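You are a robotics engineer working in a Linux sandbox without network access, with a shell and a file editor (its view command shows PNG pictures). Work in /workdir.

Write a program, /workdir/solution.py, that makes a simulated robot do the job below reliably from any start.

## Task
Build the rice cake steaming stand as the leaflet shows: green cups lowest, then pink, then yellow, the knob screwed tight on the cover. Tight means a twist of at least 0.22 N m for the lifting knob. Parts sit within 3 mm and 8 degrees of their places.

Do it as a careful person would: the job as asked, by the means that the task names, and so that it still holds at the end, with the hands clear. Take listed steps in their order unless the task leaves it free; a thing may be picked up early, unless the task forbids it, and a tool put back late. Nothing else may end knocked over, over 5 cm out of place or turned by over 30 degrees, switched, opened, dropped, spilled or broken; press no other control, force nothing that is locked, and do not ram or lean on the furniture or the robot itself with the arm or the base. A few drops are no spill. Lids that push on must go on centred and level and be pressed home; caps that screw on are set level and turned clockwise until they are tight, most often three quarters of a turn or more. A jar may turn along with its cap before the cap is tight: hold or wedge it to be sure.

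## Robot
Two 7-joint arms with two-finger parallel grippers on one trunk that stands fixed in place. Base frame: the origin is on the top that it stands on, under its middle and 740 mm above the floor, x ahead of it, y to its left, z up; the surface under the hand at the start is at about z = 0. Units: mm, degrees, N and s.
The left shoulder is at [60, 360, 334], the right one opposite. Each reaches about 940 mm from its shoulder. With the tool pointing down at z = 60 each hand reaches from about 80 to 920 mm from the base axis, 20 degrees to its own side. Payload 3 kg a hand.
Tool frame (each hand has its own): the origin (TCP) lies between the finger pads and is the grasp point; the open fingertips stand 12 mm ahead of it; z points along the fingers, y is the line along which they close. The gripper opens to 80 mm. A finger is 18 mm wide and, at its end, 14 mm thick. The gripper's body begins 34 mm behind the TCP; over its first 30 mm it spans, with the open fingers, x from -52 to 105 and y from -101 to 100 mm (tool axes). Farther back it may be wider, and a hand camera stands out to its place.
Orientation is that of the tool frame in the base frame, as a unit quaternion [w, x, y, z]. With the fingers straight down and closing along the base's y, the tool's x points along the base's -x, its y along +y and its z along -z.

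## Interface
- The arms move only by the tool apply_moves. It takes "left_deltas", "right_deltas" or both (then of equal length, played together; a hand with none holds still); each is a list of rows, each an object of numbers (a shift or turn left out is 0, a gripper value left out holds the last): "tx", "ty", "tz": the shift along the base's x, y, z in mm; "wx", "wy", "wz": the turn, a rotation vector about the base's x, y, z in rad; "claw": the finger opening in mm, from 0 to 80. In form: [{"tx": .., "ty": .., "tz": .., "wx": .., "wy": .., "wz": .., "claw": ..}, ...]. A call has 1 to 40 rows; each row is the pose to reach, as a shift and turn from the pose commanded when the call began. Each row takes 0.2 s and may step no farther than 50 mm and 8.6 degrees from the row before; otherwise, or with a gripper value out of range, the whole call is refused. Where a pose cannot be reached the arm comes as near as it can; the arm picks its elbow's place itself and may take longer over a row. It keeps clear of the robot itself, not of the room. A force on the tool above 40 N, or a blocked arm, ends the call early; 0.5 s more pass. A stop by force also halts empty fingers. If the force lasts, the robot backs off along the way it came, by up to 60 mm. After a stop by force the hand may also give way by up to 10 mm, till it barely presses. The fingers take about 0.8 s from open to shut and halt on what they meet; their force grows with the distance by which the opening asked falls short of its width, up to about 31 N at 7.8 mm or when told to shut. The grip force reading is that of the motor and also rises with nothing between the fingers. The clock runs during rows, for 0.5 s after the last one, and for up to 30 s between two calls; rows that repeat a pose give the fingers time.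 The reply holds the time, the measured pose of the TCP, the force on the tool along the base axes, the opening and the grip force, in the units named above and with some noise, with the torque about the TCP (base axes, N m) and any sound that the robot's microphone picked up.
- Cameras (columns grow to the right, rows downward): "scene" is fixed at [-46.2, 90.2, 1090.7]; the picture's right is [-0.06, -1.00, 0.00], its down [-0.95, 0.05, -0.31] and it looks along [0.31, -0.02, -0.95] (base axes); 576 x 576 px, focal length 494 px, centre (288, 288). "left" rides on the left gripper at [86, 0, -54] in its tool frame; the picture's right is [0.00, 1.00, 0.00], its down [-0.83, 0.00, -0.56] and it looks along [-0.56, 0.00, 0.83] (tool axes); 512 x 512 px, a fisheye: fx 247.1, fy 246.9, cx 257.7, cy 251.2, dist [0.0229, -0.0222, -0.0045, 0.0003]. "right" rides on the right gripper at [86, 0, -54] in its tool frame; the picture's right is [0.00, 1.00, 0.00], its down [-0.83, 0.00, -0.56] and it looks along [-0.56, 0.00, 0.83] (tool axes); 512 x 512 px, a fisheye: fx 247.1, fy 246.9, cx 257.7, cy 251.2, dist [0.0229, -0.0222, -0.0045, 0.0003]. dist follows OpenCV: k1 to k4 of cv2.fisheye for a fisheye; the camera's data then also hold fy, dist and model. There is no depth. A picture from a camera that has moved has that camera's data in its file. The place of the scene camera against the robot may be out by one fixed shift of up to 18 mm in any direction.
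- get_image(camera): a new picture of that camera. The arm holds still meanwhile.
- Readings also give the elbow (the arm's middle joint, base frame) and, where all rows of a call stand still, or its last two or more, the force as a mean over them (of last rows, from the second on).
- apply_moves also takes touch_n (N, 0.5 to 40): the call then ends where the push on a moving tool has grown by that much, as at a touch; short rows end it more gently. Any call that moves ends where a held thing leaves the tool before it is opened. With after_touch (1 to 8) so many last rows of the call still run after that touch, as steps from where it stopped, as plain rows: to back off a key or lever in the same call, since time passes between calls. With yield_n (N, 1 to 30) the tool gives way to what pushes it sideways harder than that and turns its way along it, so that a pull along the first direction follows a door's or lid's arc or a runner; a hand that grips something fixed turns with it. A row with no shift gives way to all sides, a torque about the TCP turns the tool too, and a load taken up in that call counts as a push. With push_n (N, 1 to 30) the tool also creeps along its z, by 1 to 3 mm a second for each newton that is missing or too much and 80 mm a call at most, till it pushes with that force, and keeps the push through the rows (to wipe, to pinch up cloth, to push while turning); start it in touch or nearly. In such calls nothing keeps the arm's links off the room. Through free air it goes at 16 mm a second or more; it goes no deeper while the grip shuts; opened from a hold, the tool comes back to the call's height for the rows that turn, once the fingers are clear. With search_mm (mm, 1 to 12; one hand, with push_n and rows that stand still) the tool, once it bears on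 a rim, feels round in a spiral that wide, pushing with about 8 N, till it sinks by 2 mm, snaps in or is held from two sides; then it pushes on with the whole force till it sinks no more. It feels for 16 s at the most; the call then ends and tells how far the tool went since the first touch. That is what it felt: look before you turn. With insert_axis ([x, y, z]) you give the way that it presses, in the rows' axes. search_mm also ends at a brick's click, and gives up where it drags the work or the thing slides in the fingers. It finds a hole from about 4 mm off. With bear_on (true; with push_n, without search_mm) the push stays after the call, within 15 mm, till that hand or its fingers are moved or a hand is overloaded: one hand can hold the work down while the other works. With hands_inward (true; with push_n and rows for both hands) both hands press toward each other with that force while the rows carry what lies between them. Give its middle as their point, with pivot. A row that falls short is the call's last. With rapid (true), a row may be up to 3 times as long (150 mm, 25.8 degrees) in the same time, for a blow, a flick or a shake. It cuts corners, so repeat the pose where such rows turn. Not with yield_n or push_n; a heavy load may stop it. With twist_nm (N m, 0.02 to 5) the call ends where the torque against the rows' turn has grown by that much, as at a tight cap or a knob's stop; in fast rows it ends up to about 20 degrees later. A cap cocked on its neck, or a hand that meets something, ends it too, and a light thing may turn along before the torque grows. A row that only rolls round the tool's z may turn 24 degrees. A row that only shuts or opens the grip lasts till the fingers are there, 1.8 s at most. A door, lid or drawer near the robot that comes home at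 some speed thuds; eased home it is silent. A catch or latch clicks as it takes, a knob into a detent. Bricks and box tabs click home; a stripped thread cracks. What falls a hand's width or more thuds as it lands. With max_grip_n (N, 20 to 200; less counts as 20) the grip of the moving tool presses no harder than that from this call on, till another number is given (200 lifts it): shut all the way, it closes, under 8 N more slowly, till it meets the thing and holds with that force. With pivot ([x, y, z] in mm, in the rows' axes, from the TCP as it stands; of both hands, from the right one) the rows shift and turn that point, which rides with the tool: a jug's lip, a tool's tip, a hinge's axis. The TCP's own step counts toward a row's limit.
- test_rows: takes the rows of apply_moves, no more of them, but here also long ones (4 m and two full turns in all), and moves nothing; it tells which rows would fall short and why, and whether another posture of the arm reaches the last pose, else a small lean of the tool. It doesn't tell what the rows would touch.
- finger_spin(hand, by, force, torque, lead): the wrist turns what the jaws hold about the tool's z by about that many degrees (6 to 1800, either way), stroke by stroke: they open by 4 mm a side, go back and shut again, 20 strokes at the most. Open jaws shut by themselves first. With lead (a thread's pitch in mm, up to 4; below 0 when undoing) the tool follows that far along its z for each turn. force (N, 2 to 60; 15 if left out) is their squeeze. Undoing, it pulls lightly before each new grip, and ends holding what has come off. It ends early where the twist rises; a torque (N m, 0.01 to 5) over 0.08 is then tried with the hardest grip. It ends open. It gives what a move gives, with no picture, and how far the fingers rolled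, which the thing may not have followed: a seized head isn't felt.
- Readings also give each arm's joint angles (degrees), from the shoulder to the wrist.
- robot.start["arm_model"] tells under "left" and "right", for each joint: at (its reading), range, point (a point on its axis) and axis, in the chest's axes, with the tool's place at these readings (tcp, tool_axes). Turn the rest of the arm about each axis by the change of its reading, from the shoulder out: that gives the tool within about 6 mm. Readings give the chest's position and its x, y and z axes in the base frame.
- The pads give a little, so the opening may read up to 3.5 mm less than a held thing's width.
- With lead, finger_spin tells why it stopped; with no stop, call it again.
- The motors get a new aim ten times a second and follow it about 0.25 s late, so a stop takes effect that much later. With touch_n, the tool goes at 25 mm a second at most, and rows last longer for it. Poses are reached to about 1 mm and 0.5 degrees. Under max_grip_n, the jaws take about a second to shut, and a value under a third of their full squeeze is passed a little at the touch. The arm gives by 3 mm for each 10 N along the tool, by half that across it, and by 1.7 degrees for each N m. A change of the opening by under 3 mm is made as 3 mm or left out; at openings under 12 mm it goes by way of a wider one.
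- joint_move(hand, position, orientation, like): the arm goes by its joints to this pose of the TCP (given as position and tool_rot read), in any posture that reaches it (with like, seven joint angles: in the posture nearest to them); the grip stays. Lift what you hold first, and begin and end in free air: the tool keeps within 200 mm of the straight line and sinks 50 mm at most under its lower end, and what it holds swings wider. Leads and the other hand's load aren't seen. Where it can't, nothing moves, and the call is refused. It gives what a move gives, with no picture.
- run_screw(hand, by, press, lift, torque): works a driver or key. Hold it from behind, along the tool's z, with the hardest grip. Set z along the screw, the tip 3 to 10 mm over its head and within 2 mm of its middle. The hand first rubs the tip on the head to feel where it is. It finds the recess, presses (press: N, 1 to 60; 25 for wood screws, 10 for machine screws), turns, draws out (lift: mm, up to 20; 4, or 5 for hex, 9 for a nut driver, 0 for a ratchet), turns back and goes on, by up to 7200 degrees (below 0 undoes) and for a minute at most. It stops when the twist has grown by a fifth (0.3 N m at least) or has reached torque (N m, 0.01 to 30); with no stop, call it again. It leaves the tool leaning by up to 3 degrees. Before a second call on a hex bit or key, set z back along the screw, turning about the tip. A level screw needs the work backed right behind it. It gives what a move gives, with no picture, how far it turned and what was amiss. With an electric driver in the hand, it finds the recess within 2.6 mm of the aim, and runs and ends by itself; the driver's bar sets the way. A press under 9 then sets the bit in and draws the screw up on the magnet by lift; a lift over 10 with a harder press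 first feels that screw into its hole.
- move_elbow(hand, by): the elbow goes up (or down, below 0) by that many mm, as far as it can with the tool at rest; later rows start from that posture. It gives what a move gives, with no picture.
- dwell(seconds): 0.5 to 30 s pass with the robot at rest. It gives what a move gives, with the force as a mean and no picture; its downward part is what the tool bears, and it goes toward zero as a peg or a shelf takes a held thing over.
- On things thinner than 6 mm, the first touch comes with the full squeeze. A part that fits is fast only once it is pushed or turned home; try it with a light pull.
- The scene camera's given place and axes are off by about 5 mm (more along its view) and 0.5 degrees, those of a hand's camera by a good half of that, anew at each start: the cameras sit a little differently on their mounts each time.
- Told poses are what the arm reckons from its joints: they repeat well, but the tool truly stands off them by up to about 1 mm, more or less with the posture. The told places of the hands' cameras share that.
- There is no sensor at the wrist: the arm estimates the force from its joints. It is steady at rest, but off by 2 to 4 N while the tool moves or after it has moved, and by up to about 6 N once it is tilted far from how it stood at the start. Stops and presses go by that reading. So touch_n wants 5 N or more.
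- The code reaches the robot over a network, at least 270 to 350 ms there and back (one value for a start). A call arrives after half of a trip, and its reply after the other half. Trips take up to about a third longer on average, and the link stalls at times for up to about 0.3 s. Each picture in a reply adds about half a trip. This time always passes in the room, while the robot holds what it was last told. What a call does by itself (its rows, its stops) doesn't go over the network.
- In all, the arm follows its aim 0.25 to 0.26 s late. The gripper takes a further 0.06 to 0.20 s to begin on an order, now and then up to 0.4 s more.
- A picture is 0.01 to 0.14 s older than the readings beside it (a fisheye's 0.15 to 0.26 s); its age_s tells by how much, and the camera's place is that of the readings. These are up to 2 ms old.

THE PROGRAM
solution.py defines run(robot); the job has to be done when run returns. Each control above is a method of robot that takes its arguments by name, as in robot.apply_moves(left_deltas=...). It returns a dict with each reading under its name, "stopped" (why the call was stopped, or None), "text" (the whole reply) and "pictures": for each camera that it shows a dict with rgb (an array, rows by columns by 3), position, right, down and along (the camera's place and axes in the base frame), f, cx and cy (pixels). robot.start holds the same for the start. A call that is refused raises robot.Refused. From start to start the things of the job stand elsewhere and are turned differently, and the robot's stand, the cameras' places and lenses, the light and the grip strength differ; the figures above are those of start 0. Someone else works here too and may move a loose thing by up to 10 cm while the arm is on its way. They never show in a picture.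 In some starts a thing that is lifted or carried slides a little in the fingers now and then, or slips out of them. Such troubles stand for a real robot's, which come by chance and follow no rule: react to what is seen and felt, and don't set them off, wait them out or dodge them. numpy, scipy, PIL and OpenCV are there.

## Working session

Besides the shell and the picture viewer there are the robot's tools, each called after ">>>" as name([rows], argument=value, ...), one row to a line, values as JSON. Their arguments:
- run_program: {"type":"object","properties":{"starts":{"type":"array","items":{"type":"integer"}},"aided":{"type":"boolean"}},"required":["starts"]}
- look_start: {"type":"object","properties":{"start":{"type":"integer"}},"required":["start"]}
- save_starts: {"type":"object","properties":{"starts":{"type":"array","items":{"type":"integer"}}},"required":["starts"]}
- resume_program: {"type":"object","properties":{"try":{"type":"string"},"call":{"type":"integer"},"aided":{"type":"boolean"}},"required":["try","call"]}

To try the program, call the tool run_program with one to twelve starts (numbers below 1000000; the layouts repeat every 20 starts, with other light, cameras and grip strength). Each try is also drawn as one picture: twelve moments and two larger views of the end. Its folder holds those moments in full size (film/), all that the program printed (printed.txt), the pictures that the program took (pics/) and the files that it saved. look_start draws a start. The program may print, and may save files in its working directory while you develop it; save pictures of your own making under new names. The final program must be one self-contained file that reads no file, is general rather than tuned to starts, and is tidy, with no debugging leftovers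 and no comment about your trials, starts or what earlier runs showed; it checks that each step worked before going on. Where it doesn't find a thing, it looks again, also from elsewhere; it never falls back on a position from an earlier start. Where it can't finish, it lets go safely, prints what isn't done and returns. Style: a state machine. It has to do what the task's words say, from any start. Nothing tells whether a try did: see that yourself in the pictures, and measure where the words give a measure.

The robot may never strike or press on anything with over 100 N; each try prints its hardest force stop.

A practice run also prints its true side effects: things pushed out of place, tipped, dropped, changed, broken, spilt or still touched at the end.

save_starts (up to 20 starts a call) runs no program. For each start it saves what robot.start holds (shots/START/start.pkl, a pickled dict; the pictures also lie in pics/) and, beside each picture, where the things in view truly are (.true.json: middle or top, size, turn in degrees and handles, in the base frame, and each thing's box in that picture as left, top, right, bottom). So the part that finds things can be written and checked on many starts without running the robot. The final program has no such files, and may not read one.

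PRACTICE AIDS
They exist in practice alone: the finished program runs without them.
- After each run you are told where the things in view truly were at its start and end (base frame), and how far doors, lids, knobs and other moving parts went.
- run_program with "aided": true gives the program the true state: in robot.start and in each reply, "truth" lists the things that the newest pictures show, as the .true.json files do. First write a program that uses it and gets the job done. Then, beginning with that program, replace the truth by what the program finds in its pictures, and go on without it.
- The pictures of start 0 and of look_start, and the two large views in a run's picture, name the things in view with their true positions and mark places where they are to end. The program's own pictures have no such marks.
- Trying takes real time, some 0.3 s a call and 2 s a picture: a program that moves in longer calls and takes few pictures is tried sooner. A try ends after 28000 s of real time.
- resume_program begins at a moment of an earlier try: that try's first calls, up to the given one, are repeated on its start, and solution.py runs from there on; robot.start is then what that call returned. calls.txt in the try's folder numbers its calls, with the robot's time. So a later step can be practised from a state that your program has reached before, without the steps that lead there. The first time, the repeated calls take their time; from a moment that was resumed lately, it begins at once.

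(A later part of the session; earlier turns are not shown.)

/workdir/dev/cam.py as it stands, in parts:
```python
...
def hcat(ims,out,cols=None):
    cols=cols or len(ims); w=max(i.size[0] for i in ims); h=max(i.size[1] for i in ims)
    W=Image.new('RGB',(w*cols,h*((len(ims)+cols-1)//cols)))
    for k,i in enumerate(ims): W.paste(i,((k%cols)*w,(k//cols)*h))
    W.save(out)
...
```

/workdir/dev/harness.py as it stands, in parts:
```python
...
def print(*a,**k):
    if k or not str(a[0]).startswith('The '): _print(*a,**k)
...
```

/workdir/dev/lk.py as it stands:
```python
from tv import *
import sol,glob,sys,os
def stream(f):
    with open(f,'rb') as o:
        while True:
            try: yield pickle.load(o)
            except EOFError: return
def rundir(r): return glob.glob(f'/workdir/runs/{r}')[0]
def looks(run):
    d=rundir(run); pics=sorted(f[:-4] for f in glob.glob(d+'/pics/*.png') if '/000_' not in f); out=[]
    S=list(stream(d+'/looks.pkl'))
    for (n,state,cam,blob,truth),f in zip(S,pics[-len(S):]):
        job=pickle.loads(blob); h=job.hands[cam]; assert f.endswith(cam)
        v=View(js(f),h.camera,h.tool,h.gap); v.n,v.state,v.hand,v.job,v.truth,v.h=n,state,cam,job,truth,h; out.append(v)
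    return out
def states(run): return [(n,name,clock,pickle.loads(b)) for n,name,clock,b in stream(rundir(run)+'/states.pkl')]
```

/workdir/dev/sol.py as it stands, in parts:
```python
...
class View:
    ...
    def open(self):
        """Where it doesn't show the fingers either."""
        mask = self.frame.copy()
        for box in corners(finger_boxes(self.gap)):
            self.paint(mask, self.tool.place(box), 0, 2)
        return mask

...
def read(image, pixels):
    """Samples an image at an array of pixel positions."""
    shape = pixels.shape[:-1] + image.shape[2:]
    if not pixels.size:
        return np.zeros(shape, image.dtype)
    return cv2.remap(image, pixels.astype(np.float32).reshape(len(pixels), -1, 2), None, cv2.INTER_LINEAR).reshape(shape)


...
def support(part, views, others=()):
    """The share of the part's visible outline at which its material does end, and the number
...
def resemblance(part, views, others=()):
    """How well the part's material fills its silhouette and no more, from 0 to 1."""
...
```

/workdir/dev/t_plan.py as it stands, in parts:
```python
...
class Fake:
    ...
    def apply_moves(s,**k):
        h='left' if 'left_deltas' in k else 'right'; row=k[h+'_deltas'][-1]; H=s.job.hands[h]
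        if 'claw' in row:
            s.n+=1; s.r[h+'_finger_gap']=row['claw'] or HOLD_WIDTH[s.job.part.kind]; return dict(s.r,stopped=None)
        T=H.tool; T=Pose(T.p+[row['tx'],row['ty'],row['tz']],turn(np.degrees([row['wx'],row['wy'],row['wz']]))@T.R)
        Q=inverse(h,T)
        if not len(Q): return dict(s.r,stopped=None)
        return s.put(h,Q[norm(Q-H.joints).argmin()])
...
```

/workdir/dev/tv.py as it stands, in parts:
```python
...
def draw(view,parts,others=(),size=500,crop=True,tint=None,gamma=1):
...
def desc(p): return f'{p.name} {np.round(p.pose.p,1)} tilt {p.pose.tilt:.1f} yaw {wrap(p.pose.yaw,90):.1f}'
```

```bash
cd /workdir/dev; ./lg 024_start4 | grep -E "^---|setback|find_placed|sound|thud|heard" | sed -E 's/^--- //; s/ step /:/' | tr '\n' ';' | cut -c1-6000; echo; cat > t_4.py <<'E'
from lk import *
L=looks('024_start4')
for v in L:
    if v.state in('release','survey','carry') and v.n<340:
        print(v.n,v.state,[(x['name'][:7],np.round(x['centre']).astype(int).tolist(),x['tilt']) for x in v.truth if np.hypot(x['centre'][0]-305,x['centre'][1]-50)<100 or x['centre'][0]<200])
E
python3 t_4.py | cut -c1-420 | sed "s/, /,/g; s/'//g"
```

```text
clear @0:0;orient @4:0;calibrate @9:1;survey @37:1;    mark[find_placed] 0.00 tier [306.7,53.1,34.8] t1.8 y-1.9;choose @48:1;approach @48:1;grasp @52:1;carry @55:1;thread @58:1;release @63:1;64 116s apply r {'claw': 44.0} -> [304.6,50.5,165.4] [23,5,36,141,-5,34,-17] g 43.9 F [0.0,-0.7,-0.4] T 0.07 heard: thud;    mark[find_placed] 0.58 tier [304.2,50.4,35.5] t0.3 y-0.2;choose @66:2;approach @66:2;grasp @70:2;carry @73:2;seat @77:2;release @80:2;    mark[find_placed] 0.77 green cup [271.4,82.0,25.6] t0.7 y-19.7;choose @83:3;inspect @83:3;choose @91:3;approach @91:3;grasp @97:3;carry @100:3;seat @105:3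;release @108:3;    mark[find_placed] 0.83 green cup [339.3,84.0,26.0] t1.2 y5.1;choose @111:4;approach @111:4;grasp @118:4;carry @121:4;seat @129:4;release @132:4;    mark[find_placed] 0.83 green cup [273.3,15.3,25.4] t1.1 y3.7;choose @135:5;approach @135:5;grasp @143:5;carry @146:5;put_aside @146:5;choose @153:5;inspect @153:5;choose @159:5;approach @159:5;grasp @166:5;carry @169:5;seat @171:5;release @174:5;    mark[find_placed] 0.68 green cup [338.6,14.6,28.6] t1.6 y24.9;choose @177:6;approach @177:6;grasp @182:6;!!! setback something slipped out of the left hand;recover @185:6;survey @186:6;    mark[find_placed] 0.16 tier [307.7,56.4,78.3] t1.8 y-0.7;choose @197:6;approach @197:6;grasp @201:6;!!! setback something slipped out of the left hand;recover @204:6;survey @205:6;    mark[find_placed] 0.14 tier [306.2,55.8,78.8] t1.8 y-0.0;choose @214:6;approach @214:6;grasp @218:6;carry @221:6;thread @224:6;release @229:6;    mark[find_placed] 0.68 tier [304.3,56.8,80.4] t1.1 y-2.7;choose @232:7;approach @232:7;grasp @237:7;carry @240:7;seat @247:7;release @250:7;    mark[find_placed] 0.86 pink cup [271.7,88.7,70.7] t2.1 y36.7;choose @253:8;approach @253:8;grasp @258:8;carry @261:8;seat @264:8;release @267:8;    mark[find_placed] 0.72 pink cup [340.1,86.5,70.7] t2.1 y-17.7;choose @270:9;approach @270:9;grasp @274:9;carry @277:9;!!! setback something slipped out of the right hand;recover @278:9;survey @279:9;    mark[find_placed] 0.00 pink cup [267.7,25.3,74.0] t1.2 y-0.0;    mark[find_placed] 0.00 pink cup [335.6,18.9,71.3] t1.3 y0.0;choose @291:9;approach @291:9;grasp @297:9;carry @300:9;seat @307:9;release @310:9;    mark[find_placed] 0.89 pink cup [270.8,24.0,73.0] t4.1 y32.4;choose @313:10;approach @313:10;grasp @320:10;carry @323:10;seat @328:10;release @331:10;    mark[find_placed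] 0.87 pink cup [335.0,22.0,70.6] t1.4 y40.1;choose @334:11;approach @334:11;grasp @340:11;carry @343:11;thread @348:11;release @353:11;    mark[find_placed] 0.77 tier [304.6,55.7,124.7] t1.5 y-2.4;choose @356:12;approach @356:12;grasp @362:12;carry @365:12;seat @373:12;release @376:12;    mark[find_placed] 0.51 yellow cup [272.0,89.1,113.8] t1.1 y-4.9;choose @379:13;approach @379:13;grasp @384:13;carry @387:13;seat @390:13;release @393:13;    mark[find_placed] 0.69 yellow cup [338.6,87.9,113.5] t1.9 y6.1;choose @396:14;approach @396:14;grasp @400:14;carry @403:14;seat @410:14;!!! setback the cup did not go into its seat;recover @412:14;carry @413:14;seat @415:14;!!! setback the cup did not go into its seat;recover @417:14;carry @418:14;seat @420:14;release @423:14;    mark[find_placed] 0.44 yellow cup [270.5,22.6,115.2] t2.8 y2.8;!!! setback the part does not sit in its place;recover @426:14;survey @426:14;    mark[find_placed] 0.32 yellow cup [270.6,24.2,112.6] t1.4 y-0.0;    mark[find_placed] 0.00 yellow cup [337.9,19.9,114.9] t0.8 y0.0;choose @439:14;inspect @439:14;choose @452:14;!!! setback no yellow cup can be reached;recover @452:14;survey @452:14;    mark[find_placed] 0.58 yellow cup [271.5,24.1,111.2] t1.5 y-0.0;    mark[find_placed] 0.00 yellow cup [339.0,19.9,118.0] t1.0 y-0.0;choose @465:14;inspect @465:14;choose @479:14;!!! setback no yellow cup can be reached;recover @479:14;survey @479:14;    mark[find_placed] 0.36 yellow cup [271.8,24.9,114.6] t0.8 y-0.0;    mark[find_placed] 0.00 yellow cup [339.1,21.2,114.2] t0.5 y-0.0;choose @492:14;inspect @492:14;choose @507:14;!!! setback no yellow cup can be reached;recover @507:14;survey @507:14;    mark[find_placed] 0.51 yellow cup [270.3,24.4,112.3] t2.6 y0.0;choose @520:15;inspect @520:15;choose @534:15;!!! setback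 no yellow cup can be reached;recover @534:15;survey @534:15;    mark[find_placed] 0.00 yellow cup [339.4,22.3,113.5] t0.2 y0.0;choose @547:15;inspect @547:15;choose @560:15;!!! setback no yellow cup can be reached;recover @560:15;survey @560:15;    mark[find_placed] 0.00 yellow cup [338.6,22.1,114.4] t1.0 y0.0;choose @574:15;inspect @574:15;choose @588:15;!!! setback no yellow cup can be reached;recover @588:15;survey @588:15;    mark[find_placed] 0.00 yellow cup [340.1,22.3,119.8] t0.6 y0.0;choose @600:15;inspect @600:15;choose @615:15;!!! setback no yellow cup can be reached;recover @615:15;survey @615:15;    mark[find_placed] 0.00 yellow cup [338.6,23.1,118.1] t1.0 y-0.0;choose @629:15;inspect @629:15;choose @636:15;!!! setback no yellow cup can be reached;recover @636:15;survey @636:15;    mark[find_placed] 0.00 yellow cup [339.3,21.3,116.4] t0.6 y-0.0;choose @649:15;inspect @649:15;choose @663:15;!!! setback no yellow cup can be reached;recover @663:15;survey @663:15;    mark[find_placed] 0.00 yellow cup [339.8,22.8,114.9] t1.8 y-0.0;choose @676:15;inspect @676:15;choose @690:15;!!! setback no yellow cup can be reached;recover @690:15;survey @690:15;    mark[find_placed] 0.00 yellow cup [338.8,20.8,112.8] t0.2 y-0.0;choose @703:15;inspect @703:15;choose @717:15;!!! setback no yellow cup can be reached;recover @717:15;survey @717:15;    mark[find_placed] 0.00 yellow cup [340.1,21.2,113.8] t0.9 y-0.0;choose @730:15;inspect @730:15;choose @746:15;!!! setback no yellow cup can be reached;recover @746:15;survey @746:15;    mark[find_placed] 0.00 yellow cup [338.7,22.7,115.7] t1.6 y0.0;choose @760:15;inspect @760:15;choose @773:15;!!! setback no yellow cup can be reached;give_up @773:15;recover @773:15;finish @773:15;

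40 survey [(green c,[193,-58,19],55),(green c,[197,-272,16],4)]
42 survey [(green c,[193,-58,19],55),(green c,[197,-272,16],4)]
46 survey [(green c,[193,-58,19],55),(green c,[197,-272,16],4)]
48 survey [(green c,[193,-58,19],55),(green c,[197,-272,16],4)]
58 carry [(green c,[193,-58,19],55),(green c,[197,-272,16],4),(steamin,[322,141,236],0)]
66 release [(green c,[193,-58,19],55),(green c,[197,-272,16],4),(steamin,[305,50,58],0)]
77 carry [(green c,[271,84,87],0),(green c,[193,-58,19],55),(green c,[197,-272,16],4),(steamin,[305,50,58],0)]
83 release [(green c,[271,83,42],0),(green c,[193,-58,19],55),(green c,[197,-272,16],4),(steamin,[305,50,58],0)]
105 carry [(green c,[271,83,42],0),(green c,[193,-58,19],55),(green c,[338,84,88],4),(steamin,[305,50,58],0)]
111 release [(green c,[271,83,42],0),(green c,[193,-58,19],55),(green c,[340,84,42],0),(steamin,[305,50,58],0)]
129 carry [(green c,[271,83,42],0),(green c,[193,-58,19],55),(green c,[270,18,88],3),(green c,[340,84,42],0),(steamin,[305,50,58],0)]
135 release [(green c,[271,83,42],0),(green c,[193,-58,19],55),(green c,[272,15,42],0),(green c,[340,84,42],0),(steamin,[305,50,58],0)]
171 carry [(green c,[271,83,42],0),(green c,[338,17,87],0),(green c,[272,15,42],0),(green c,[340,84,42],0),(steamin,[305,50,58],0)]
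177 release [(green c,[105,90,15],180),(green c,[337,19,42],0),(green c,[280,45,60],90),(green c,[338,87,50],43),(steamin,[305,56,58],0)]
188 survey [(green c,[105,90,15],180),(green c,[337,19,42],0),(green c,[280,45,60],90),(green c,[338,87,50],43),(steamin,[305,56,58],0)]
190 survey [(green c,[105,90,15],180),(green c,[337,19,42],0),(green c,[280,45,60],90),(green c,[338,87,50],43),(steamin,[305,56,58],0)]
195 survey [(green c,[105,90,15],180),(green c,[337,19,42],0),(green c,[280,45,60],90),(green c,[338,87,50],43),(steamin,[305,56,58],0)]
197 survey [(green c,[105,90,15],180),(green c,[337,19,42],0),(green c,[280,45,60],90),(green c,[338,87,50],43),(steamin,[305,56,58],0)]
207 survey [(green c,[105,90,15],180),(green c,[337,19,42],0),(green c,[280,45,60],90),(green c,[338,87,50],43),(steamin,[305,56,58],0)]
209 survey [(green c,[105,90,15],180),(green c,[337,19,42],0),(green c,[280,45,60],90),(green c,[338,87,50],43),(steamin,[305,56,58],0)]
212 survey [(green c,[105,90,15],180),(green c,[337,19,42],0),(green c,[280,45,60],90),(green c,[338,87,50],43),(steamin,[305,56,58],0)]
214 survey [(green c,[105,90,15],180),(green c,[337,19,42],0),(green c,[280,45,60],90),(green c,[338,87,50],43),(steamin,[305,56,58],0)]
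224 carry [(green c,[105,90,15],180),(green c,[337,19,42],0),(green c,[280,45,60],90),(green c,[338,87,50],43),(steamin,[395,39,236],0),(steamin,[305,56,58],0)]
232 release [(green c,[105,90,15],180),(green c,[337,19,42],0),(green c,[280,45,60],90),(green c,[338,87,50],42),(steamin,[305,56,103],1),(steamin,[305,56,58],0)]
247 carry [(green c,[105,90,15],180),(green c,[337,19,42],0),(green c,[280,45,60],90),(green c,[338,87,50],42),(steamin,[305,56,103],1),(pink ca,[272,92,131],1),(steamin,[305,56,58],0)]
253 release [(green c,[105,90,15],180),(green c,[337,19,42],0),(green c,[280,45,60],90),(green c,[338,87,50],42),(steamin,[305,56,103],1),(pink ca,[272,90,87],1),(steamin,[305,56,58],0)]
264 carry [(green c,[105,90,15],180),(green c,[337,19,42],0),(green c,[280,45,60],90),(green c,[338,87,50],42),(steamin,[305,56,103],1),(pink ca,[272,90,87],1),(pink ca,[339,87,131],1),(steamin,[305,56,58],0)]
270 release [(green c,[105,90,15],180),(green c,[337,19,42],0),(green c,[280,45,60],90),(green c,[339,88,50],30),(steamin,[305,55,102],2),(pink ca,[272,89,87],2),(pink ca,[341,87,87],7),(steamin,[305,56,58],0)]
283 survey [(green c,[105,90,15],180),(green c,[337,19,42],0),(green c,[280,45,60],90),(green c,[339,88,50],30),(steamin,[305,55,102],2),(pink ca,[272,89,87],2),(pink ca,[341,87,87],7),(steamin,[305,56,58],0)]
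285 survey [(green c,[105,90,15],180),(green c,[337,19,42],0),(green c,[280,45,60],90),(green c,[339,88,50],30),(steamin,[305,55,102],2),(pink ca,[272,89,87],2),(pink ca,[341,87,87],7),(steamin,[305,56,58],0)]
289 survey [(green c,[105,90,15],180),(green c,[337,19,42],0),(green c,[280,45,60],90),(green c,[339,88,50],30),(steamin,[305,55,102],2),(pink ca,[272,89,87],2),(pink ca,[341,87,87],7),(steamin,[305,56,58],0)]
291 survey [(green c,[105,90,15],180),(green c,[337,19,42],0),(green c,[280,45,60],90),(green c,[339,88,50],30),(steamin,[305,55,102],2),(pink ca,[272,89,87],2),(pink ca,[341,87,87],7),(steamin,[305,56,58],0)]
307 carry [(green c,[105,90,15],180),(green c,[337,19,42],0),(green c,[280,45,60],90),(green c,[339,88,50],30),(steamin,[305,55,102],2),(pink ca,[269,24,132],4),(pink ca,[272,89,87],2),(pink ca,[341,87,87],7),(steamin,[305,56,58],0)]
313 release [(green c,[105,90,15],180),(green c,[337,19,42],0),(green c,[280,45,60],90),(green c,[339,87,50],30),(steamin,[305,55,103],2),(pink ca,[270,23,90],4),(pink ca,[273,90,87],2),(pink ca,[342,87,87],6),(steamin,[305,56,58],0)]
328 carry [(green c,[105,90,15],180),(green c,[337,19,42],0),(green c,[280,45,60],90),(green c,[339,87,50],30),(steamin,[305,55,103],2),(pink ca,[270,23,90],4),(pink ca,[337,21,131],1),(pink ca,[273,90,87],2),(pink ca,[342,87,87],6),(steamin,[305,56,58],0)]
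334 release [(green c,[105,90,15],180),(green c,[337,19,42],0),(green c,[280,45,60],90),(green c,[339,87,50],29),(steamin,[305,56,103],2),(pink ca,[269,23,90],4),(pink ca,[336,21,86],2),(pink ca,[273,90,87],2),(pink ca,[342,87,87],6),(steamin,[305,56,58],0)]
```

```bash
cd /workdir/dev; grep -c "heard" ../runs/024_*/log.txt; for s in 0 1 2 3 4 5 6 7 9; do ./lg 024_start$s | grep -B1 heard | cut -c1-170; done; ./lg 024_start4 | sed -n '/--- carry @169/,/--- choose @177/p'; sed -n 172,178p ../runs/024_start4/calls.txt | cut -c1-250
```

```text
../runs/024_start0/log.txt:0
../runs/024_start1/log.txt:1
../runs/024_start2/log.txt:0
../runs/024_start3/log.txt:1
../runs/024_start4/log.txt:1
../runs/024_start5/log.txt:0
../runs/024_start6/log.txt:1
../runs/024_start7/log.txt:1
../runs/024_start8/log.txt:0
../runs/024_start9/log.txt:0
--- release @61 step 1
62 116s apply r {'claw': 44.0} -> [305.0,50.3,166.0] [29,5,30,142,-4,34,-6] g 43.8 F [1.0,0.2,0.7] T 0.01 head pan,tilt: [8.6,59.8] heard: thud
--- release @62 step 1
63 113s apply r {'claw': 44.0} -> [305.8,50.9,165.4] [55,4,4,141,-1,35,-10] g 43.8 F [1.2,0.0,-0.2] T -0.04 heard: thud
--- release @63 step 1
64 116s apply r {'claw': 44.0} -> [304.6,50.5,165.4] [23,5,36,141,-5,34,-17] g 43.9 F [0.0,-0.7,-0.4] T 0.07 heard: thud
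--- release @66 step 1
67 133s apply l {'claw': 44.0} -> [305.6,99.3,165.6] [9,-18,43,163,23,33,-40] g 43.7 F [-0.7,-0.6,-0.9] T 0.02 heard: thud
--- release @64 step 1
65 124s apply l {'claw': 44.0} -> [305.1,249.4,164.9] [-14,-37,50,171,31,49,-46] g 43.9 F [-2.1,1.1,1.1] T 0.06 heard: thud
--- carry @169 step 5
170 319s joint r [13,16,36,143,30,26,-114] -> [338.8,15.5,99.8] [11,17,38,143,28,25,-113] g 41.5 F [0.1,-1.2,-0.7] T -0.04
171 look right
    load green cup [11.1,-0.0,25.7] t157.9 y-20.4 rod base [306.0,48.4,14.0] t0.0 y-0.6 top tier [305.4,48.6,35.9] t0.1 y0.6
--- seat @171 step 5
172 320s apply r {'tx': 0.36,'ty': -0.08,'tz': -22.8,'wz': 0.01} -> [339.7,15.2,76.8] [12,21,36,142,27,22,-113] g 41.5 F [-0.2,-1.5,-0.4] T 0.05
173 322s apply r {'tx': -0.54,'ty': 0.22,'tz': -17.8} -> [339.1,15.5,59.5] [12,24,36,142,26,19,-114] g 41.3 F [0.4,-1.2,3.5] T 0.05
174 324s apply r {'tx': 0.06,'ty': -0.08,'tz': -4.0,'wx': -0.01,'wz': -0.01} -> [339.0,15.5,59.3] [12,24,36,142,26,20,-114] g 41.3 F [0.9,-1.0,-0.1] T 0.09 stopped in row 2 (right hand): the force on the tool c
--- release @174 step 5
175 325s apply r {'claw': 56.0} -> [339.0,15.6,59.4] [13,24,36,142,26,20,-114] g 55.7 F [0.4,-1.2,-0.9] T 0.02
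176 326s apply r {'tx': 0.16,'ty': -0.18,'tz': 40.6,'wz': -0.01} -> [339.0,15.4,99.7] [10,17,39,143,28,25,-113] g 55.7 F [0.5,-1.1,-0.4] T -0.12
177 look right
    mark[find_placed] 0.68 green cup [338.6,14.6,28.6] t1.6 y24.9
    green cup [338.6,14.6,27.0] t0.0 y24.9
--- choose @177 step 6
172 320.5 s apply_moves
173 322.3 s apply_moves
174 323.6 s apply_moves
175 324.8 s apply_moves
176 326.0 s apply_moves
177 326.3 s get_image
178 330.8 s joint_move
```

```bash
cd /workdir/dev; cat > t_4.py <<'E'
from lk import *
L=looks('024_start4')
hcat([draw(v,[],crop=False) for v in L if v.n in (171,177)],'/tmp/a.png',2)
E
python3 t_4.py
```

```text
(no output)
```

View /tmp/a.png

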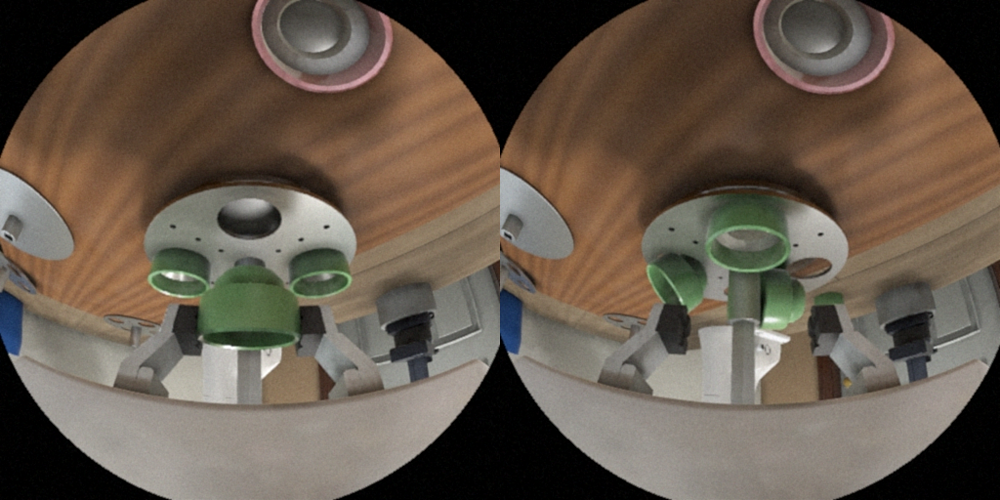

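```bash
cd /workdir/dev; cat > ../solution.py <<'E'
import numpy as np
def show(tag,r):
    print(tag,[(x['name'][:7],x['centre'],x['tilt']) for x in r['truth'] if np.hypot(x['centre'][0]-305,x['centre'][1]-50)<100 or x['centre'][0]<150])
def run(robot):
    print(robot.start['right_position'],robot.start['right_wrist_force'])
    show('now',robot.get_image(camera='right'))
    r=robot.dwell(seconds=1); print(r['right_position'],r['right_wrist_force'])
    show('now',robot.get_image(camera='scene'))
E
```

```text
(no output)
```

>>> resume_program(try="024_start4", call=174, aided=true)

```text
start 4: the program ran to its end; ended at 326 s after 3 calls; force stops 0; side effects: ss green1 is still touched; picture: runs/025_start4/film.png
truly, at the start (base frame, mm): steaming tier middle [250.0, 441.0, 36.0], turned -49.0 degrees; green cake cup middle [392.0, -146.0, 29.0], turned -123.0 degrees; green cake cup middle [193.0, -58.0, 19.0], turned -48.0 degrees; green cake cup middle [503.0, -387.0, 16.0], turned 82.0 degrees; green cake cup middle [197.0, -272.0, 16.0], turned -109.0 degrees; steaming tier middle [544.0, 407.0, 35.0], turned 13.0 degrees; pink cake cup middle [395.0, -389.0, 16.0], turned -165.0 degrees; pink cake cup middle [273.0, -288.0, 29.0], turned 11.0 degrees; pink cake cup middle [390.0, -68.0, 29.0], turned 174.0 degrees; pink cake cup middle [455.0, -163.0, 29.0], turned -90.0 degrees; steaming tier middle [223.0, 202.0, 36.0], turned 3.0 degrees; yellow cake cup middle [235.0, -388.0, 19.0], turned 105.0 degrees; yellow cake cup middle [455.0, -319.0, 29.0], turned -90.0 degrees; yellow cake cup middle [514.0, -129.0, 29.0], turned 91.0 degrees; yellow cake cup middle [370.0, -241.0, 29.0], turned -90.0 degrees; drip cover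 middle [492.0, 189.0, 25.0], turned 173.0 degrees
truly, at the end (base frame, mm): steaming tier middle [250.0, 441.0, 36.0], turned -49.0 degrees; green cake cup middle [105.0, 90.0, 15.0], turned -4.0 degrees; green cake cup middle [337.0, 18.0, 42.0], turned 62.0 degrees; green cake cup middle [280.0, 44.0, 60.0], turned 125.0 degrees; green cake cup middle [338.0, 87.0, 51.0], turned 179.0 degrees; steaming tier middle [544.0, 407.0, 35.0], turned 13.0 degrees; pink cake cup middle [395.0, -389.0, 16.0], turned -165.0 degrees; pink cake cup middle [273.0, -288.0, 29.0], turned 11.0 degrees; pink cake cup middle [390.0, -68.0, 29.0], turned 174.0 degrees; pink cake cup middle [455.0, -163.0, 29.0], turned -90.0 degrees; steaming tier middle [305.0, 55.0, 58.0], turned -3.0 degrees; yellow cake cup middle [235.0, -388.0, 19.0], turned 105.0 degrees; yellow cake cup middle [455.0, -319.0, 29.0], turned -90.0 degrees; yellow cake cup middle [514.0, -129.0, 29.0], turned 91.0 degrees; yellow cake cup middle [370.0, -241.0, 29.0], turned -90.0 degrees; drip cover middle [492.0, 189.0, 25.0], turned 173.0 degrees
[338.9, 15.8, 59.5] [0.9, -1.0, -0.1]
now [('green c', [253.0, 120.0, 121.0], 99), ('green c', [337.0, 18.0, 43.0], 6), ('green c', [279.0, 45.0, 61.0], 89), ('green c', [335.0, 85.0, 55.0], 50), ('steamin', [305.0, 55.0, 58.0], 2)]
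[339.0, 16.0, 59.7] [-0.2, -0.3, 0.1]
now [('green c', [105.0, 90.0, 15.0], 180), ('green c', [337.0, 18.0, 42.0], 6), ('green c', [280.0, 44.0, 60.0], 90), ('green c', [338.0, 87.0, 51.0], 43), ('steamin', [305.0, 55.0, 58.0], 2)]
```

```bash
cd /workdir/dev; cat > ../solution.py <<'E'
import numpy as np
def cup(r):
    c=[x for x in r['truth'] if 'green' in x['name'] and np.hypot(x['centre'][0]-339,x['centre'][1]-16)<25]
    t=[x for x in r['truth'] if 'tier' in x['name'] and np.hypot(x['centre'][0]-305,x['centre'][1]-50)<25]
    return (c[0]['centre'],c[0]['tilt']) if c else None, t[0]['centre'][:2] if t else None
def run(robot):
    at=np.array([338.8,15.5,99.8]); home=at.copy()
    def go(p,n=2,**k):
        nonlocal at
        d=np.array(p,float)-at
        r=robot.apply_moves(right_deltas=[dict(zip(('tx','ty','tz'),(d*(i+1)/n).tolist())) for i in range(n)],**k)
        at=np.array(r['right_position']) if r['stopped'] else np.array(p,float)
        return r
    for h,dx,dy in [(9,0,0),(9,3,0),(9,-3,0),(9,0,3),(9,0,-3),(9,3,3),(9,-3,-3),(9,3,-3),(9,-3,3),(11,4,-4),(11,-4,4),(11,4,4),(11,-4,-4),(12,5,-5),(12,-5,5)]:
        go(home+[dx,dy,-22])
        r=go(home+[dx,dy,-44.5+h],5,touch_n=6)
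        a=cup(robot.get_image(camera='right'))
        robot.apply_moves(right_deltas=[{'claw':56}])
        b=cup(robot.get_image(camera='right'))
        print(h,dx,dy,'z',r['right_position'][2],r['right_wrist_force'],'STOP' if r['stopped'] else '',a[0],'->',*b)
        if not b[0] or b[0][1]>5: break
        c=b[0][0]
        go([c[0]+0.5,c[1]-1,55.3],3)
        robot.apply_moves(right_deltas=[{'claw':0}],max_grip_n=20)
        go([at[0],at[1],80],3); home[:2]=np.array(b[1])+[33.9+.5,-33.9-1]
E
```

```text
(no output)
```

>>> resume_program(try="024_start4", call=171, aided=true)

```text
start 4: the program ran to its end; ended at 435 s after 93 calls; force stops 1, the hardest at 40 N; side effects: ss green1 is still touched; picture: runs/026_start4/film.png
truly, at the start (base frame, mm): steaming tier middle [250.0, 441.0, 36.0], turned -49.0 degrees; green cake cup middle [392.0, -146.0, 29.0], turned -123.0 degrees; green cake cup middle [193.0, -58.0, 19.0], turned -48.0 degrees; green cake cup middle [503.0, -387.0, 16.0], turned 82.0 degrees; green cake cup middle [197.0, -272.0, 16.0], turned -109.0 degrees; steaming tier middle [544.0, 407.0, 35.0], turned 13.0 degrees; pink cake cup middle [395.0, -389.0, 16.0], turned -165.0 degrees; pink cake cup middle [273.0, -288.0, 29.0], turned 11.0 degrees; pink cake cup middle [390.0, -68.0, 29.0], turned 174.0 degrees; pink cake cup middle [455.0, -163.0, 29.0], turned -90.0 degrees; steaming tier middle [223.0, 202.0, 36.0], turned 3.0 degrees; yellow cake cup middle [235.0, -388.0, 19.0], turned 105.0 degrees; yellow cake cup middle [455.0, -319.0, 29.0], turned -90.0 degrees; yellow cake cup middle [514.0, -129.0, 29.0], turned 91.0 degrees; yellow cake cup middle [370.0, -241.0, 29.0], turned -90.0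 degrees; drip cover middle [492.0, 189.0, 25.0], turned 173.0 degrees
truly, at the end (base frame, mm): steaming tier middle [250.0, 441.0, 36.0], turned -49.0 degrees; green cake cup middle [158.0, 56.0, 19.0], turned -147.0 degrees; green cake cup middle [338.0, 19.0, 52.0], turned 63.0 degrees; green cake cup middle [269.0, 20.0, 42.0], turned 100.0 degrees; green cake cup middle [341.0, 84.0, 42.0], turned -87.0 degrees; steaming tier middle [544.0, 407.0, 35.0], turned 13.0 degrees; pink cake cup middle [395.0, -389.0, 16.0], turned -165.0 degrees; pink cake cup middle [273.0, -288.0, 29.0], turned 11.0 degrees; pink cake cup middle [390.0, -68.0, 29.0], turned 174.0 degrees; pink cake cup middle [455.0, -163.0, 29.0], turned -90.0 degrees; steaming tier middle [304.0, 52.0, 58.0], turned -5.0 degrees; yellow cake cup middle [235.0, -388.0, 19.0], turned 105.0 degrees; yellow cake cup middle [455.0, -319.0, 29.0], turned -90.0 degrees; yellow cake cup middle [514.0, -129.0, 29.0], turned 91.0 degrees; yellow cake cup middle [370.0, -241.0, 29.0], turned -90.0 degrees; drip cover middle [492.0, 189.0, 25.0], turned 173.0 degrees
9 0 0 z 64.7 [0.0, -1.2, 0.1]  ([338.0, 17.0, 47.0], 1) -> ([338.0, 17.0, 42.0], 0) [305.0, 50.0]
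9 3 0 z 64.6 [-0.3, -1.0, -0.1]  ([342.0, 16.0, 52.0], 0) -> ([338.0, 16.0, 42.0], 0) [305.0, 50.0]
9 -3 0 z 64.5 [0.0, -0.9, 0.0]  ([336.0, 16.0, 52.0], 0) -> ([340.0, 16.0, 42.0], 0) [305.0, 50.0]
9 0 3 z 64.3 [0.0, -2.7, 0.1]  ([339.0, 19.0, 51.0], 0) -> ([340.0, 15.0, 42.0], 0) [305.0, 50.0]
9 0 -3 z 64.1 [0.0, -1.1, 0.7]  ([339.0, 13.0, 51.0], 0) -> ([339.0, 16.0, 42.0], 0) [305.0, 50.0]
9 3 3 z 67.0 [-0.6, -0.3, 1.7] STOP ([341.0, 20.0, 54.0], 0) -> ([339.0, 15.0, 42.0], 0) [305.0, 50.0]
9 -3 -3 z 64.5 [-1.0, -1.5, 0.7]  ([335.0, 13.0, 52.0], 3) -> ([338.0, 16.0, 42.0], 0) [305.0, 50.0]
9 3 -3 z 65.4 [0.0, -0.9, 2.1]  ([342.0, 13.0, 52.0], 0) -> ([337.0, 16.0, 42.0], 0) [304.0, 51.0]
9 -3 3 z 65.2 [-1.3, -1.2, 1.1] STOP ([335.0, 21.0, 53.0], 5) -> ([339.0, 17.0, 42.0], 0) [305.0, 52.0]
11 4 -4 z 66.5 [-0.3, -1.4, 0.0]  ([343.0, 14.0, 53.0], 0) -> ([337.0, 17.0, 42.0], 0) [305.0, 52.0]
11 -4 4 z 67.1 [-1.4, -1.5, 1.4] STOP ([334.0, 22.0, 54.0], 0) -> ([337.0, 15.0, 42.0], 0) [304.0, 52.0]
11 4 4 z 66.6 [0.0, -1.1, 1.6]  ([341.0, 22.0, 54.0], 0) -> ([338.0, 19.0, 52.0], 14) [304.0, 52.0]
```

```bash
cd /workdir/dev; ls ../runs/026_start4/ ../runs/026_start4/pics | tr '\n' ' ' | cut -c1-900; grep -v -E "apply_moves$|get_image$|joint_move$" ../runs/026_start4/calls.txt | head; python3 - <<'E'
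import glob
from PIL import Image
from cam import hcat
f=sorted(glob.glob('/workdir/runs/026_start4/pics/*right.png'))[-24:]
hcat([Image.open(x).crop((130,160,390,360)) for x in f[1::2]],'/tmp/a.png',4)
E
```

```text
../runs/026_start4/: calls.txt film film.png pics printed.txt solution.py  ../runs/026_start4/pics: 207_right.json 207_right.png 210_right.json 210_right.png 212_right.json 212_right.png 218_right.json 218_right.png 220_right.json 220_right.png 227_right.json 227_right.png 229_right.json 229_right.png 235_right.json 235_right.png 238_right.json 238_right.png 244_right.json 244_right.png 246_right.json 246_right.png 252_right.json 252_right.png 255_right.json 255_right.png 261_right.json 261_right.png 263_right.json 263_right.png 269_right.json 269_right.png 272_right.json 272_right.png 278_right.json 278_right.png 280_right.json 280_right.png 286_right.json 286_right.png 288_right.json 288_right.png 295_right.json 295_right.png 297_right.json 297_right.png 303_right.json 303_right.png 305_right.json 305_right.png 
```

View /tmp/a.png

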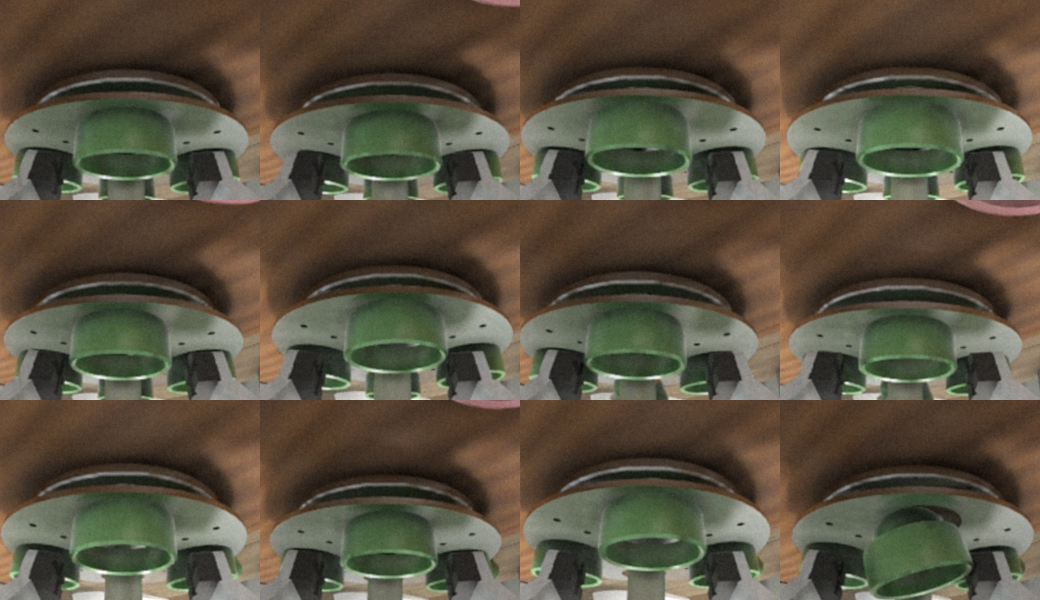

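```bash
cd /workdir/dev; cat > t_nw.py <<'E'
from lk import *
from t_rel import tru
for run in sys.argv[1:]:
    L=looks(run); log=open(rundir(run)+'/log.txt').read().split('\n'); seen=0
    for i,l in enumerate(log):
        if 'not where it was' in l and seen<3:
            seen+=1
            n=int([x for x in log[:i] if ' look ' in x][-1].split()[0]); v=[v for v in L if v.n==n][0]; j=v.job
            print(run,n,v.state,l[12:],'|',desc(j.part),'|',[x for x in log[:i] if 'mark[' in x][-1].strip())
            word=l.split()[3]; first={x['centre'][0]*1000+x['centre'][1] for w in L if w.state=='survey' and w.n<60 for x in w.truth}
            print('    ',[(x['name'][:6],x['centre'],x['tilt'],'' if x['centre'][0]*1000+x['centre'][1] in first else 'NEW') for x in v.truth if word in x['name']])
E
python3 t_nw.py 024_start3 024_start5 024_start6 024_start9 | sed "s/, /,/g; s/'//g; s/\.0\b//g"
```

```text
024_start3 425 approach the knob is not where it was | knob [543.2  45.8  18.8] tilt 97.7 yaw 0.1 | mark[approach] 0.37 knob [543.3,46.1,19.3] t98.3 y-0.8
     []
024_start3 450 approach the knob is not where it was | knob [543.   46.   19.4] tilt 98.3 yaw 0.4 | mark[approach] 0.35 knob [543,45.4,19.8] t98.7 y1
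     []
024_start3 478 approach the knob is not where it was | knob [543.2  45.8  18.7] tilt 97.9 yaw 0.3 | mark[approach] 0.37 knob [543.6,46.3,19.7] t98.1 y-1.7
     []
024_start5 359 inspect the tier is not where it was | tier [340.3  52.9  15.5] tilt 0.8 yaw -5.4 | mark[approach] 1.00 tier [213.5,238.1,13] t10.6 y24.4
     [(steami,[368,98,36],0,NEW),(steami,[305,-150,102],0,NEW),(steami,[305,-150,58],0,NEW)]
024_start5 503 inspect the yellow cup is not where it was | yellow cup [351.2  48.1  26.6] tilt 53.7 yaw -25.4 | mark[approach] 0.76 yellow cup [203.7,-494,8.4] t52.2 y-16.5
     [(yellow,[373,48,33],55,NEW),(yellow,[338,-183,130],0,NEW),(yellow,[271,-116,130],0,NEW),(yellow,[271,-183,130],0,NEW)]
024_start6 237 approach the yellow cup is not where it was | pink cup [ 403.7 -366.8    0. ] tilt 0 yaw 0.1 | mark[approach] 0.82 pink cup [404.6,-366.9,-0] t0 y0.1
     [(yellow,[238,-53,29],0,),(yellow,[502,-309,29],0,),(yellow,[350,-35,29],0,),(yellow,[422,-227,29],0,NEW)]
024_start9 76 approach the green cup is not where it was | green cup [ 461.9 -306.9   14. ] tilt 0 yaw 0.1 | mark[approach] 0.00 green cup [461.9,-308.4,14] t0 y0.1
     [(green ,[396,-493,15],0,),(green ,[199,-189,19],55,),(green ,[484,-239,29],0,NEW),(green ,[223,-433,29],0,)]
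```

```bash
cd /workdir/dev; cat > t_3.py <<'E'
from lk import *
L=looks('024_start3'); ims=[]
i=[i for i,v in enumerate(L) if v.n==425][0]
for v in L[i-2:i+1]:
    p=L[i].job.part; v.camera=L[i].job.hands[v.hand].camera
    print(v.n,v.state,support(p,[v]),resemblance(p,[v]),v.camera.brightness)
    ims+=[draw(v,[p],(),250,gamma=.6),draw(v,[p],(),250,tint='black')]
ims.append(draw(v,[p],(),500,crop=False).resize((500,500)).crop((125,125,375,375)))
hcat(ims,'/tmp/a.png',4)
E
python3 t_3.py
```

```text
418 inspect (np.float32(0.8856739), 62) 0.717788670514081 95.89063
420 inspect (np.float32(0.9943216), 60) 0.8486498023281578 95.89063
425 approach (np.float32(0.58697546), 62) 0.4917490822928292 95.89063
```

View /tmp/a.png

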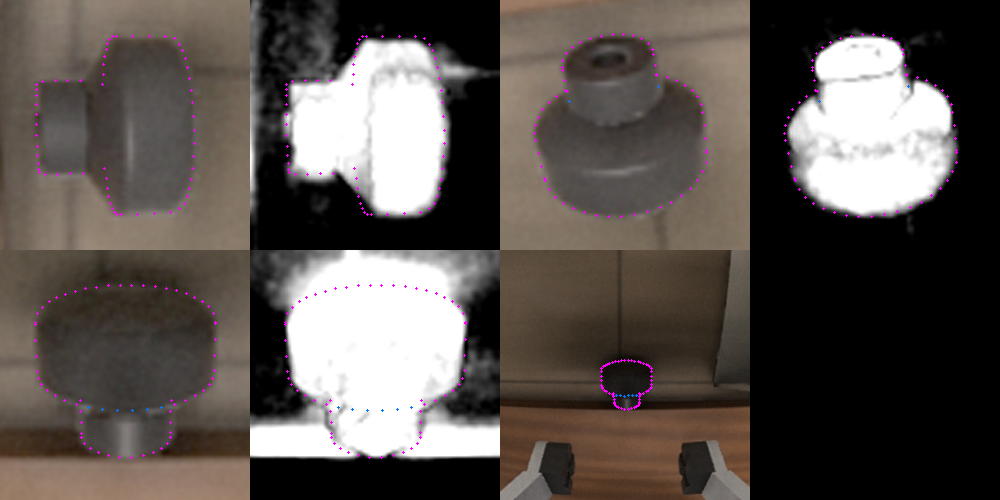

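```bash
cd /workdir/dev; W=150 ./lg 024_start7 92 124 | sed -E 's/ F \[.*//'; echo; W=150 ./lg 024_start7 296 340 | sed -E 's/ F \[.*//' | head -28; echo;  W=150 ./lg 024_start5 82 118 | sed -E 's/ F \[.*//'
```

```text
68 130s joint l [-11,-48,-5,153,-4,72,-9] -> [359.4,449.4,385.2] [-11,-48,-5,153,-4,72,-9] g 43.9
69 132s joint l [-10,-45,-50,140,-34,75,29] -> [196.4,736.4,359.0] [-13,-43,-48,140,-32,74,28] g 43.9
70 134s apply r {'claw': 56.0} -> [458.4,-324.6,359.1] [0,-27,5,142,2,65,-2] g 56.0
71 136s joint r [41,19,5,139,-3,11,-2] -> [428.7,25.9,101.5] [40,19,6,138,-4,11,-1] g 56.0
72 look right
    mark[approach] 0.60 green cup [427.9,25.8,14.0] t0.0 y-0.1
    green cup [427.9,25.8,14.0] t0.0 y-0.1
--- grasp @72 step 2
73 140s apply r {'tx': -0.82,'ty': -0.1,'tz': -60.03} -> [427.9,25.8,41.5] [42,28,3,136,-6,4,0] g 56.0
74 142s apply r {'claw': 0.0} -> [427.9,25.7,41.7] [42,28,3,136,-6,4,0] g 41.9
75 143s apply r {'tx': 0.74,'ty': -0.45,'tz': 59.8} -> [428.1,24.9,101.4] [40,19,6,139,-4,11,0] g 41.9
--- carry @75 step 2
!!! setback the right arm finds no clear way
    cpu 7.6
    load green cup [5.7,0.0,27.1] t168.0 y39.9 rod base [306.8,249.7,14.0] t0.0 y0.1 top tier [305.9,250.3,36.0] t0.0 y-0.0
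--- recover @75 step 2
76 152s apply r {'tz': 0.37} -> [428.3,24.9,101.9] [40,19,6,139,-4,11,0] g 41.9
--- carry @76 step 2
!!! setback the right arm finds no clear way
    cpu 8.9
    load green cup [5.7,0.0,27.1] t168.0 y39.9 rod base [306.8,249.7,14.0] t0.0 y0.1 top tier [305.9,250.3,36.0] t0.0 y-0.0
--- recover @76 step 2
--- carry @76 step 2
!!! setback the right arm finds no clear way
    cpu 8.9
    load green cup [5.7,0.0,27.1] t168.0 y39.9 rod base [306.8,249.7,14.0] t0.0 y0.1 top tier [305.9,250.3,36.0] t0.0 y-0.0
--- recover @76 step 2
--- carry @76 step 2
!!! setback the right arm finds no clear way
    cpu 9.1
    load green cup [5.7,0.0,27.1] t168.0 y39.9 rod base [306.8,249.7,14.0] t0.0 y0.1 top tier [305.9,250.3,36.0] t0.0 y-0.0
--- recover @76 step 2
--- carry @76 step 2

185 391s apply l {'claw': 56.0} -> [305.7,248.6,249.1] [-18,-52,41,165,36,74,3] g 56.0
186 393s joint l [-22,-55,21,153,15,88,-16] -> [316.2,335.7,374.2] [-23,-55,21,154,16,88,-16] g 56.0
187 395s joint l [-18,-34,28,153,9,70,-65] -> [379.5,311.0,291.4] [-19,-35,29,153,10,70,-65] g 56.0
188 397s joint l [-14,-13,36,152,3,53,-113] -> [405.0,241.5,193.0] [-13,-13,34,152,2,53,-113] g 56.0
189 399s joint l [-10,7,43,151,-4,35,-162] -> [372.1,134.0,101.0] [-9,8,43,151,-4,35,-162] g 56.0
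190 look left
    mark[approach] 0.88 pink cup [374.1,132.9,14.0] t0.0 y1.1
    pink cup [374.1,132.9,14.0] t0.0 y1.1
--- grasp @190 step 7
191 403s apply l {'tx': 2.02,'ty': -1.12,'tz': -59.55} -> [374.5,132.9,41.9] [-3,20,33,149,-19,27,-151] g 56.0
192 405s apply l {'claw': 0.0} -> [374.6,133.0,42.0] [-3,20,33,149,-19,27,-151] g 43.4
193 406s apply l {'tx': -1.96,'ty': 0.99,'tz': 59.5} -> [372.2,134.0,100.8] [-11,8,44,151,-4,35,-162] g 43.4
--- carry @193 step 7
!!! setback the left arm finds no clear way
    cpu 11.2
    load pink cup [5.4,0.0,27.5] t168.1 y19.9 rod base [306.7,249.0,14.0] t0.0 y0.1 top tier [304.9,249.5,80.0] t0.0 y0.9
--- recover @193 step 7
194 419s apply l {'tz': 1.27} -> [372.3,134.1,102.8] [-11,7,44,151,-3,35,-162] g 43.4
--- carry @194 step 7
!!! setback the left arm finds no clear way
    cpu 10.3
    load pink cup [5.4,0.0,27.5] t168.1 y19.9 rod base [306.7,249.0,14.0] t0.0 y0.1 top tier [304.9,249.5,80.0] t0.0 y0.9
--- recover @194 step 7
--- carry @194 step 7
!!! setback the left arm finds no clear way
    cpu 11.3
    load pink cup [5.4,0.0,27.5] t168.1 y19.9 rod base [306.7,249.0,14.0] t0.0 y0.1 top tier [304.9,249.5,80.0] t0.0 y0.9
--- recover @194 step 7

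63 114s apply l {'claw': 44.0} -> [305.2,-150.1,166.0] [60,16,5,123,-1,40,16] g 43.9
64 116s apply l {'tx': 0.02,'ty': -0.05,'tz': 83.49,'wy': -0.01} -> [304.9,-149.9,249.6] [59,8,6,120,-1,51,15] g 43.9
65 look left
    mark[find_placed] 0.62 tier [304.2,-150.1,35.8] t0.2 y0.8
    tier [304.2,-150.1,36.0] t0.0 y0.8
--- choose @65 step 2
    cpu 1.8
--- inspect @65 step 2
66 121s joint l [0,-29,-22,142,-12,66,10] -> [422.1,530.2,359.0] [0,-30,-23,142,-12,66,10] g 43.9
!!! setback the right arm finds no clear way
    cpu 12.6
    green cup [198.8,-272.3,21.7] t92.7 y-0.5
--- recover @66 step 2
--- survey @66 step 2
67 136s joint r [9,-18,-35,133,-13,72,-7] -> [433.4,-569.5,329.4] [8,-18,-34,133,-12,72,-7] g 80.0
68 look right
69 140s joint r [9,-23,2,141,5,71,20] -> [434.6,-277.0,329.4] [9,-23,2,141,5,71,20] g 80.0
70 look right
71 142s joint r [-10,-45,-50,140,-34,75,29] -> [196.7,-736.1,358.8] [-13,-43,-48,140,-32,74,27] g 80.0
72 145s joint l [21,-4,21,122,7,71,28] -> [413.1,12.7,329.3] [23,-4,19,122,7,71,28] g 43.9
73 look left
74 148s joint l [22,-27,-6,144,1,72,20] -> [409.0,256.7,329.7] [21,-26,-6,144,1,72,20] g 43.9
75 look left
    mark[find_placed] 0.00 green cup [271.2,-184.9,30.5] t0.4 y0.0
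    mark[find_placed] 0.00 green cup [271.6,-116.4,30.5] t1.0 y0.0
    mark[find_placed] 0.00 green cup [337.4,-183.1,30.2] t1.0 y-0.0
    mark[find_placed] 0.00 green cup [338.9,-116.4,29.3] t1.0 y-0.0
    cpu 7.2
    | base [305.1,-149.0,14.0] t0.0 y0.5 | tier [304.8,-149.3,35.8] t0.0 y0.3 | cover [526.4,26.7,14.0] t0.0 y-4.2 | tier [213.4,239.7,11.9] t10.8 y24
--- choose @75 step 2
    cpu 2.0
--- inspect @75 step 2
76 159s joint l [0,-29,-22,142,-12,66,10] -> [422.4,529.1,358.4] [1,-30,-23,142,-12,66,10] g 43.9
!!! setback the right arm finds no clear way
    cpu 13.2
    green cup [177.9,-278.9,36.2] t165.7 y21.4
--- recover @76 step 2
```

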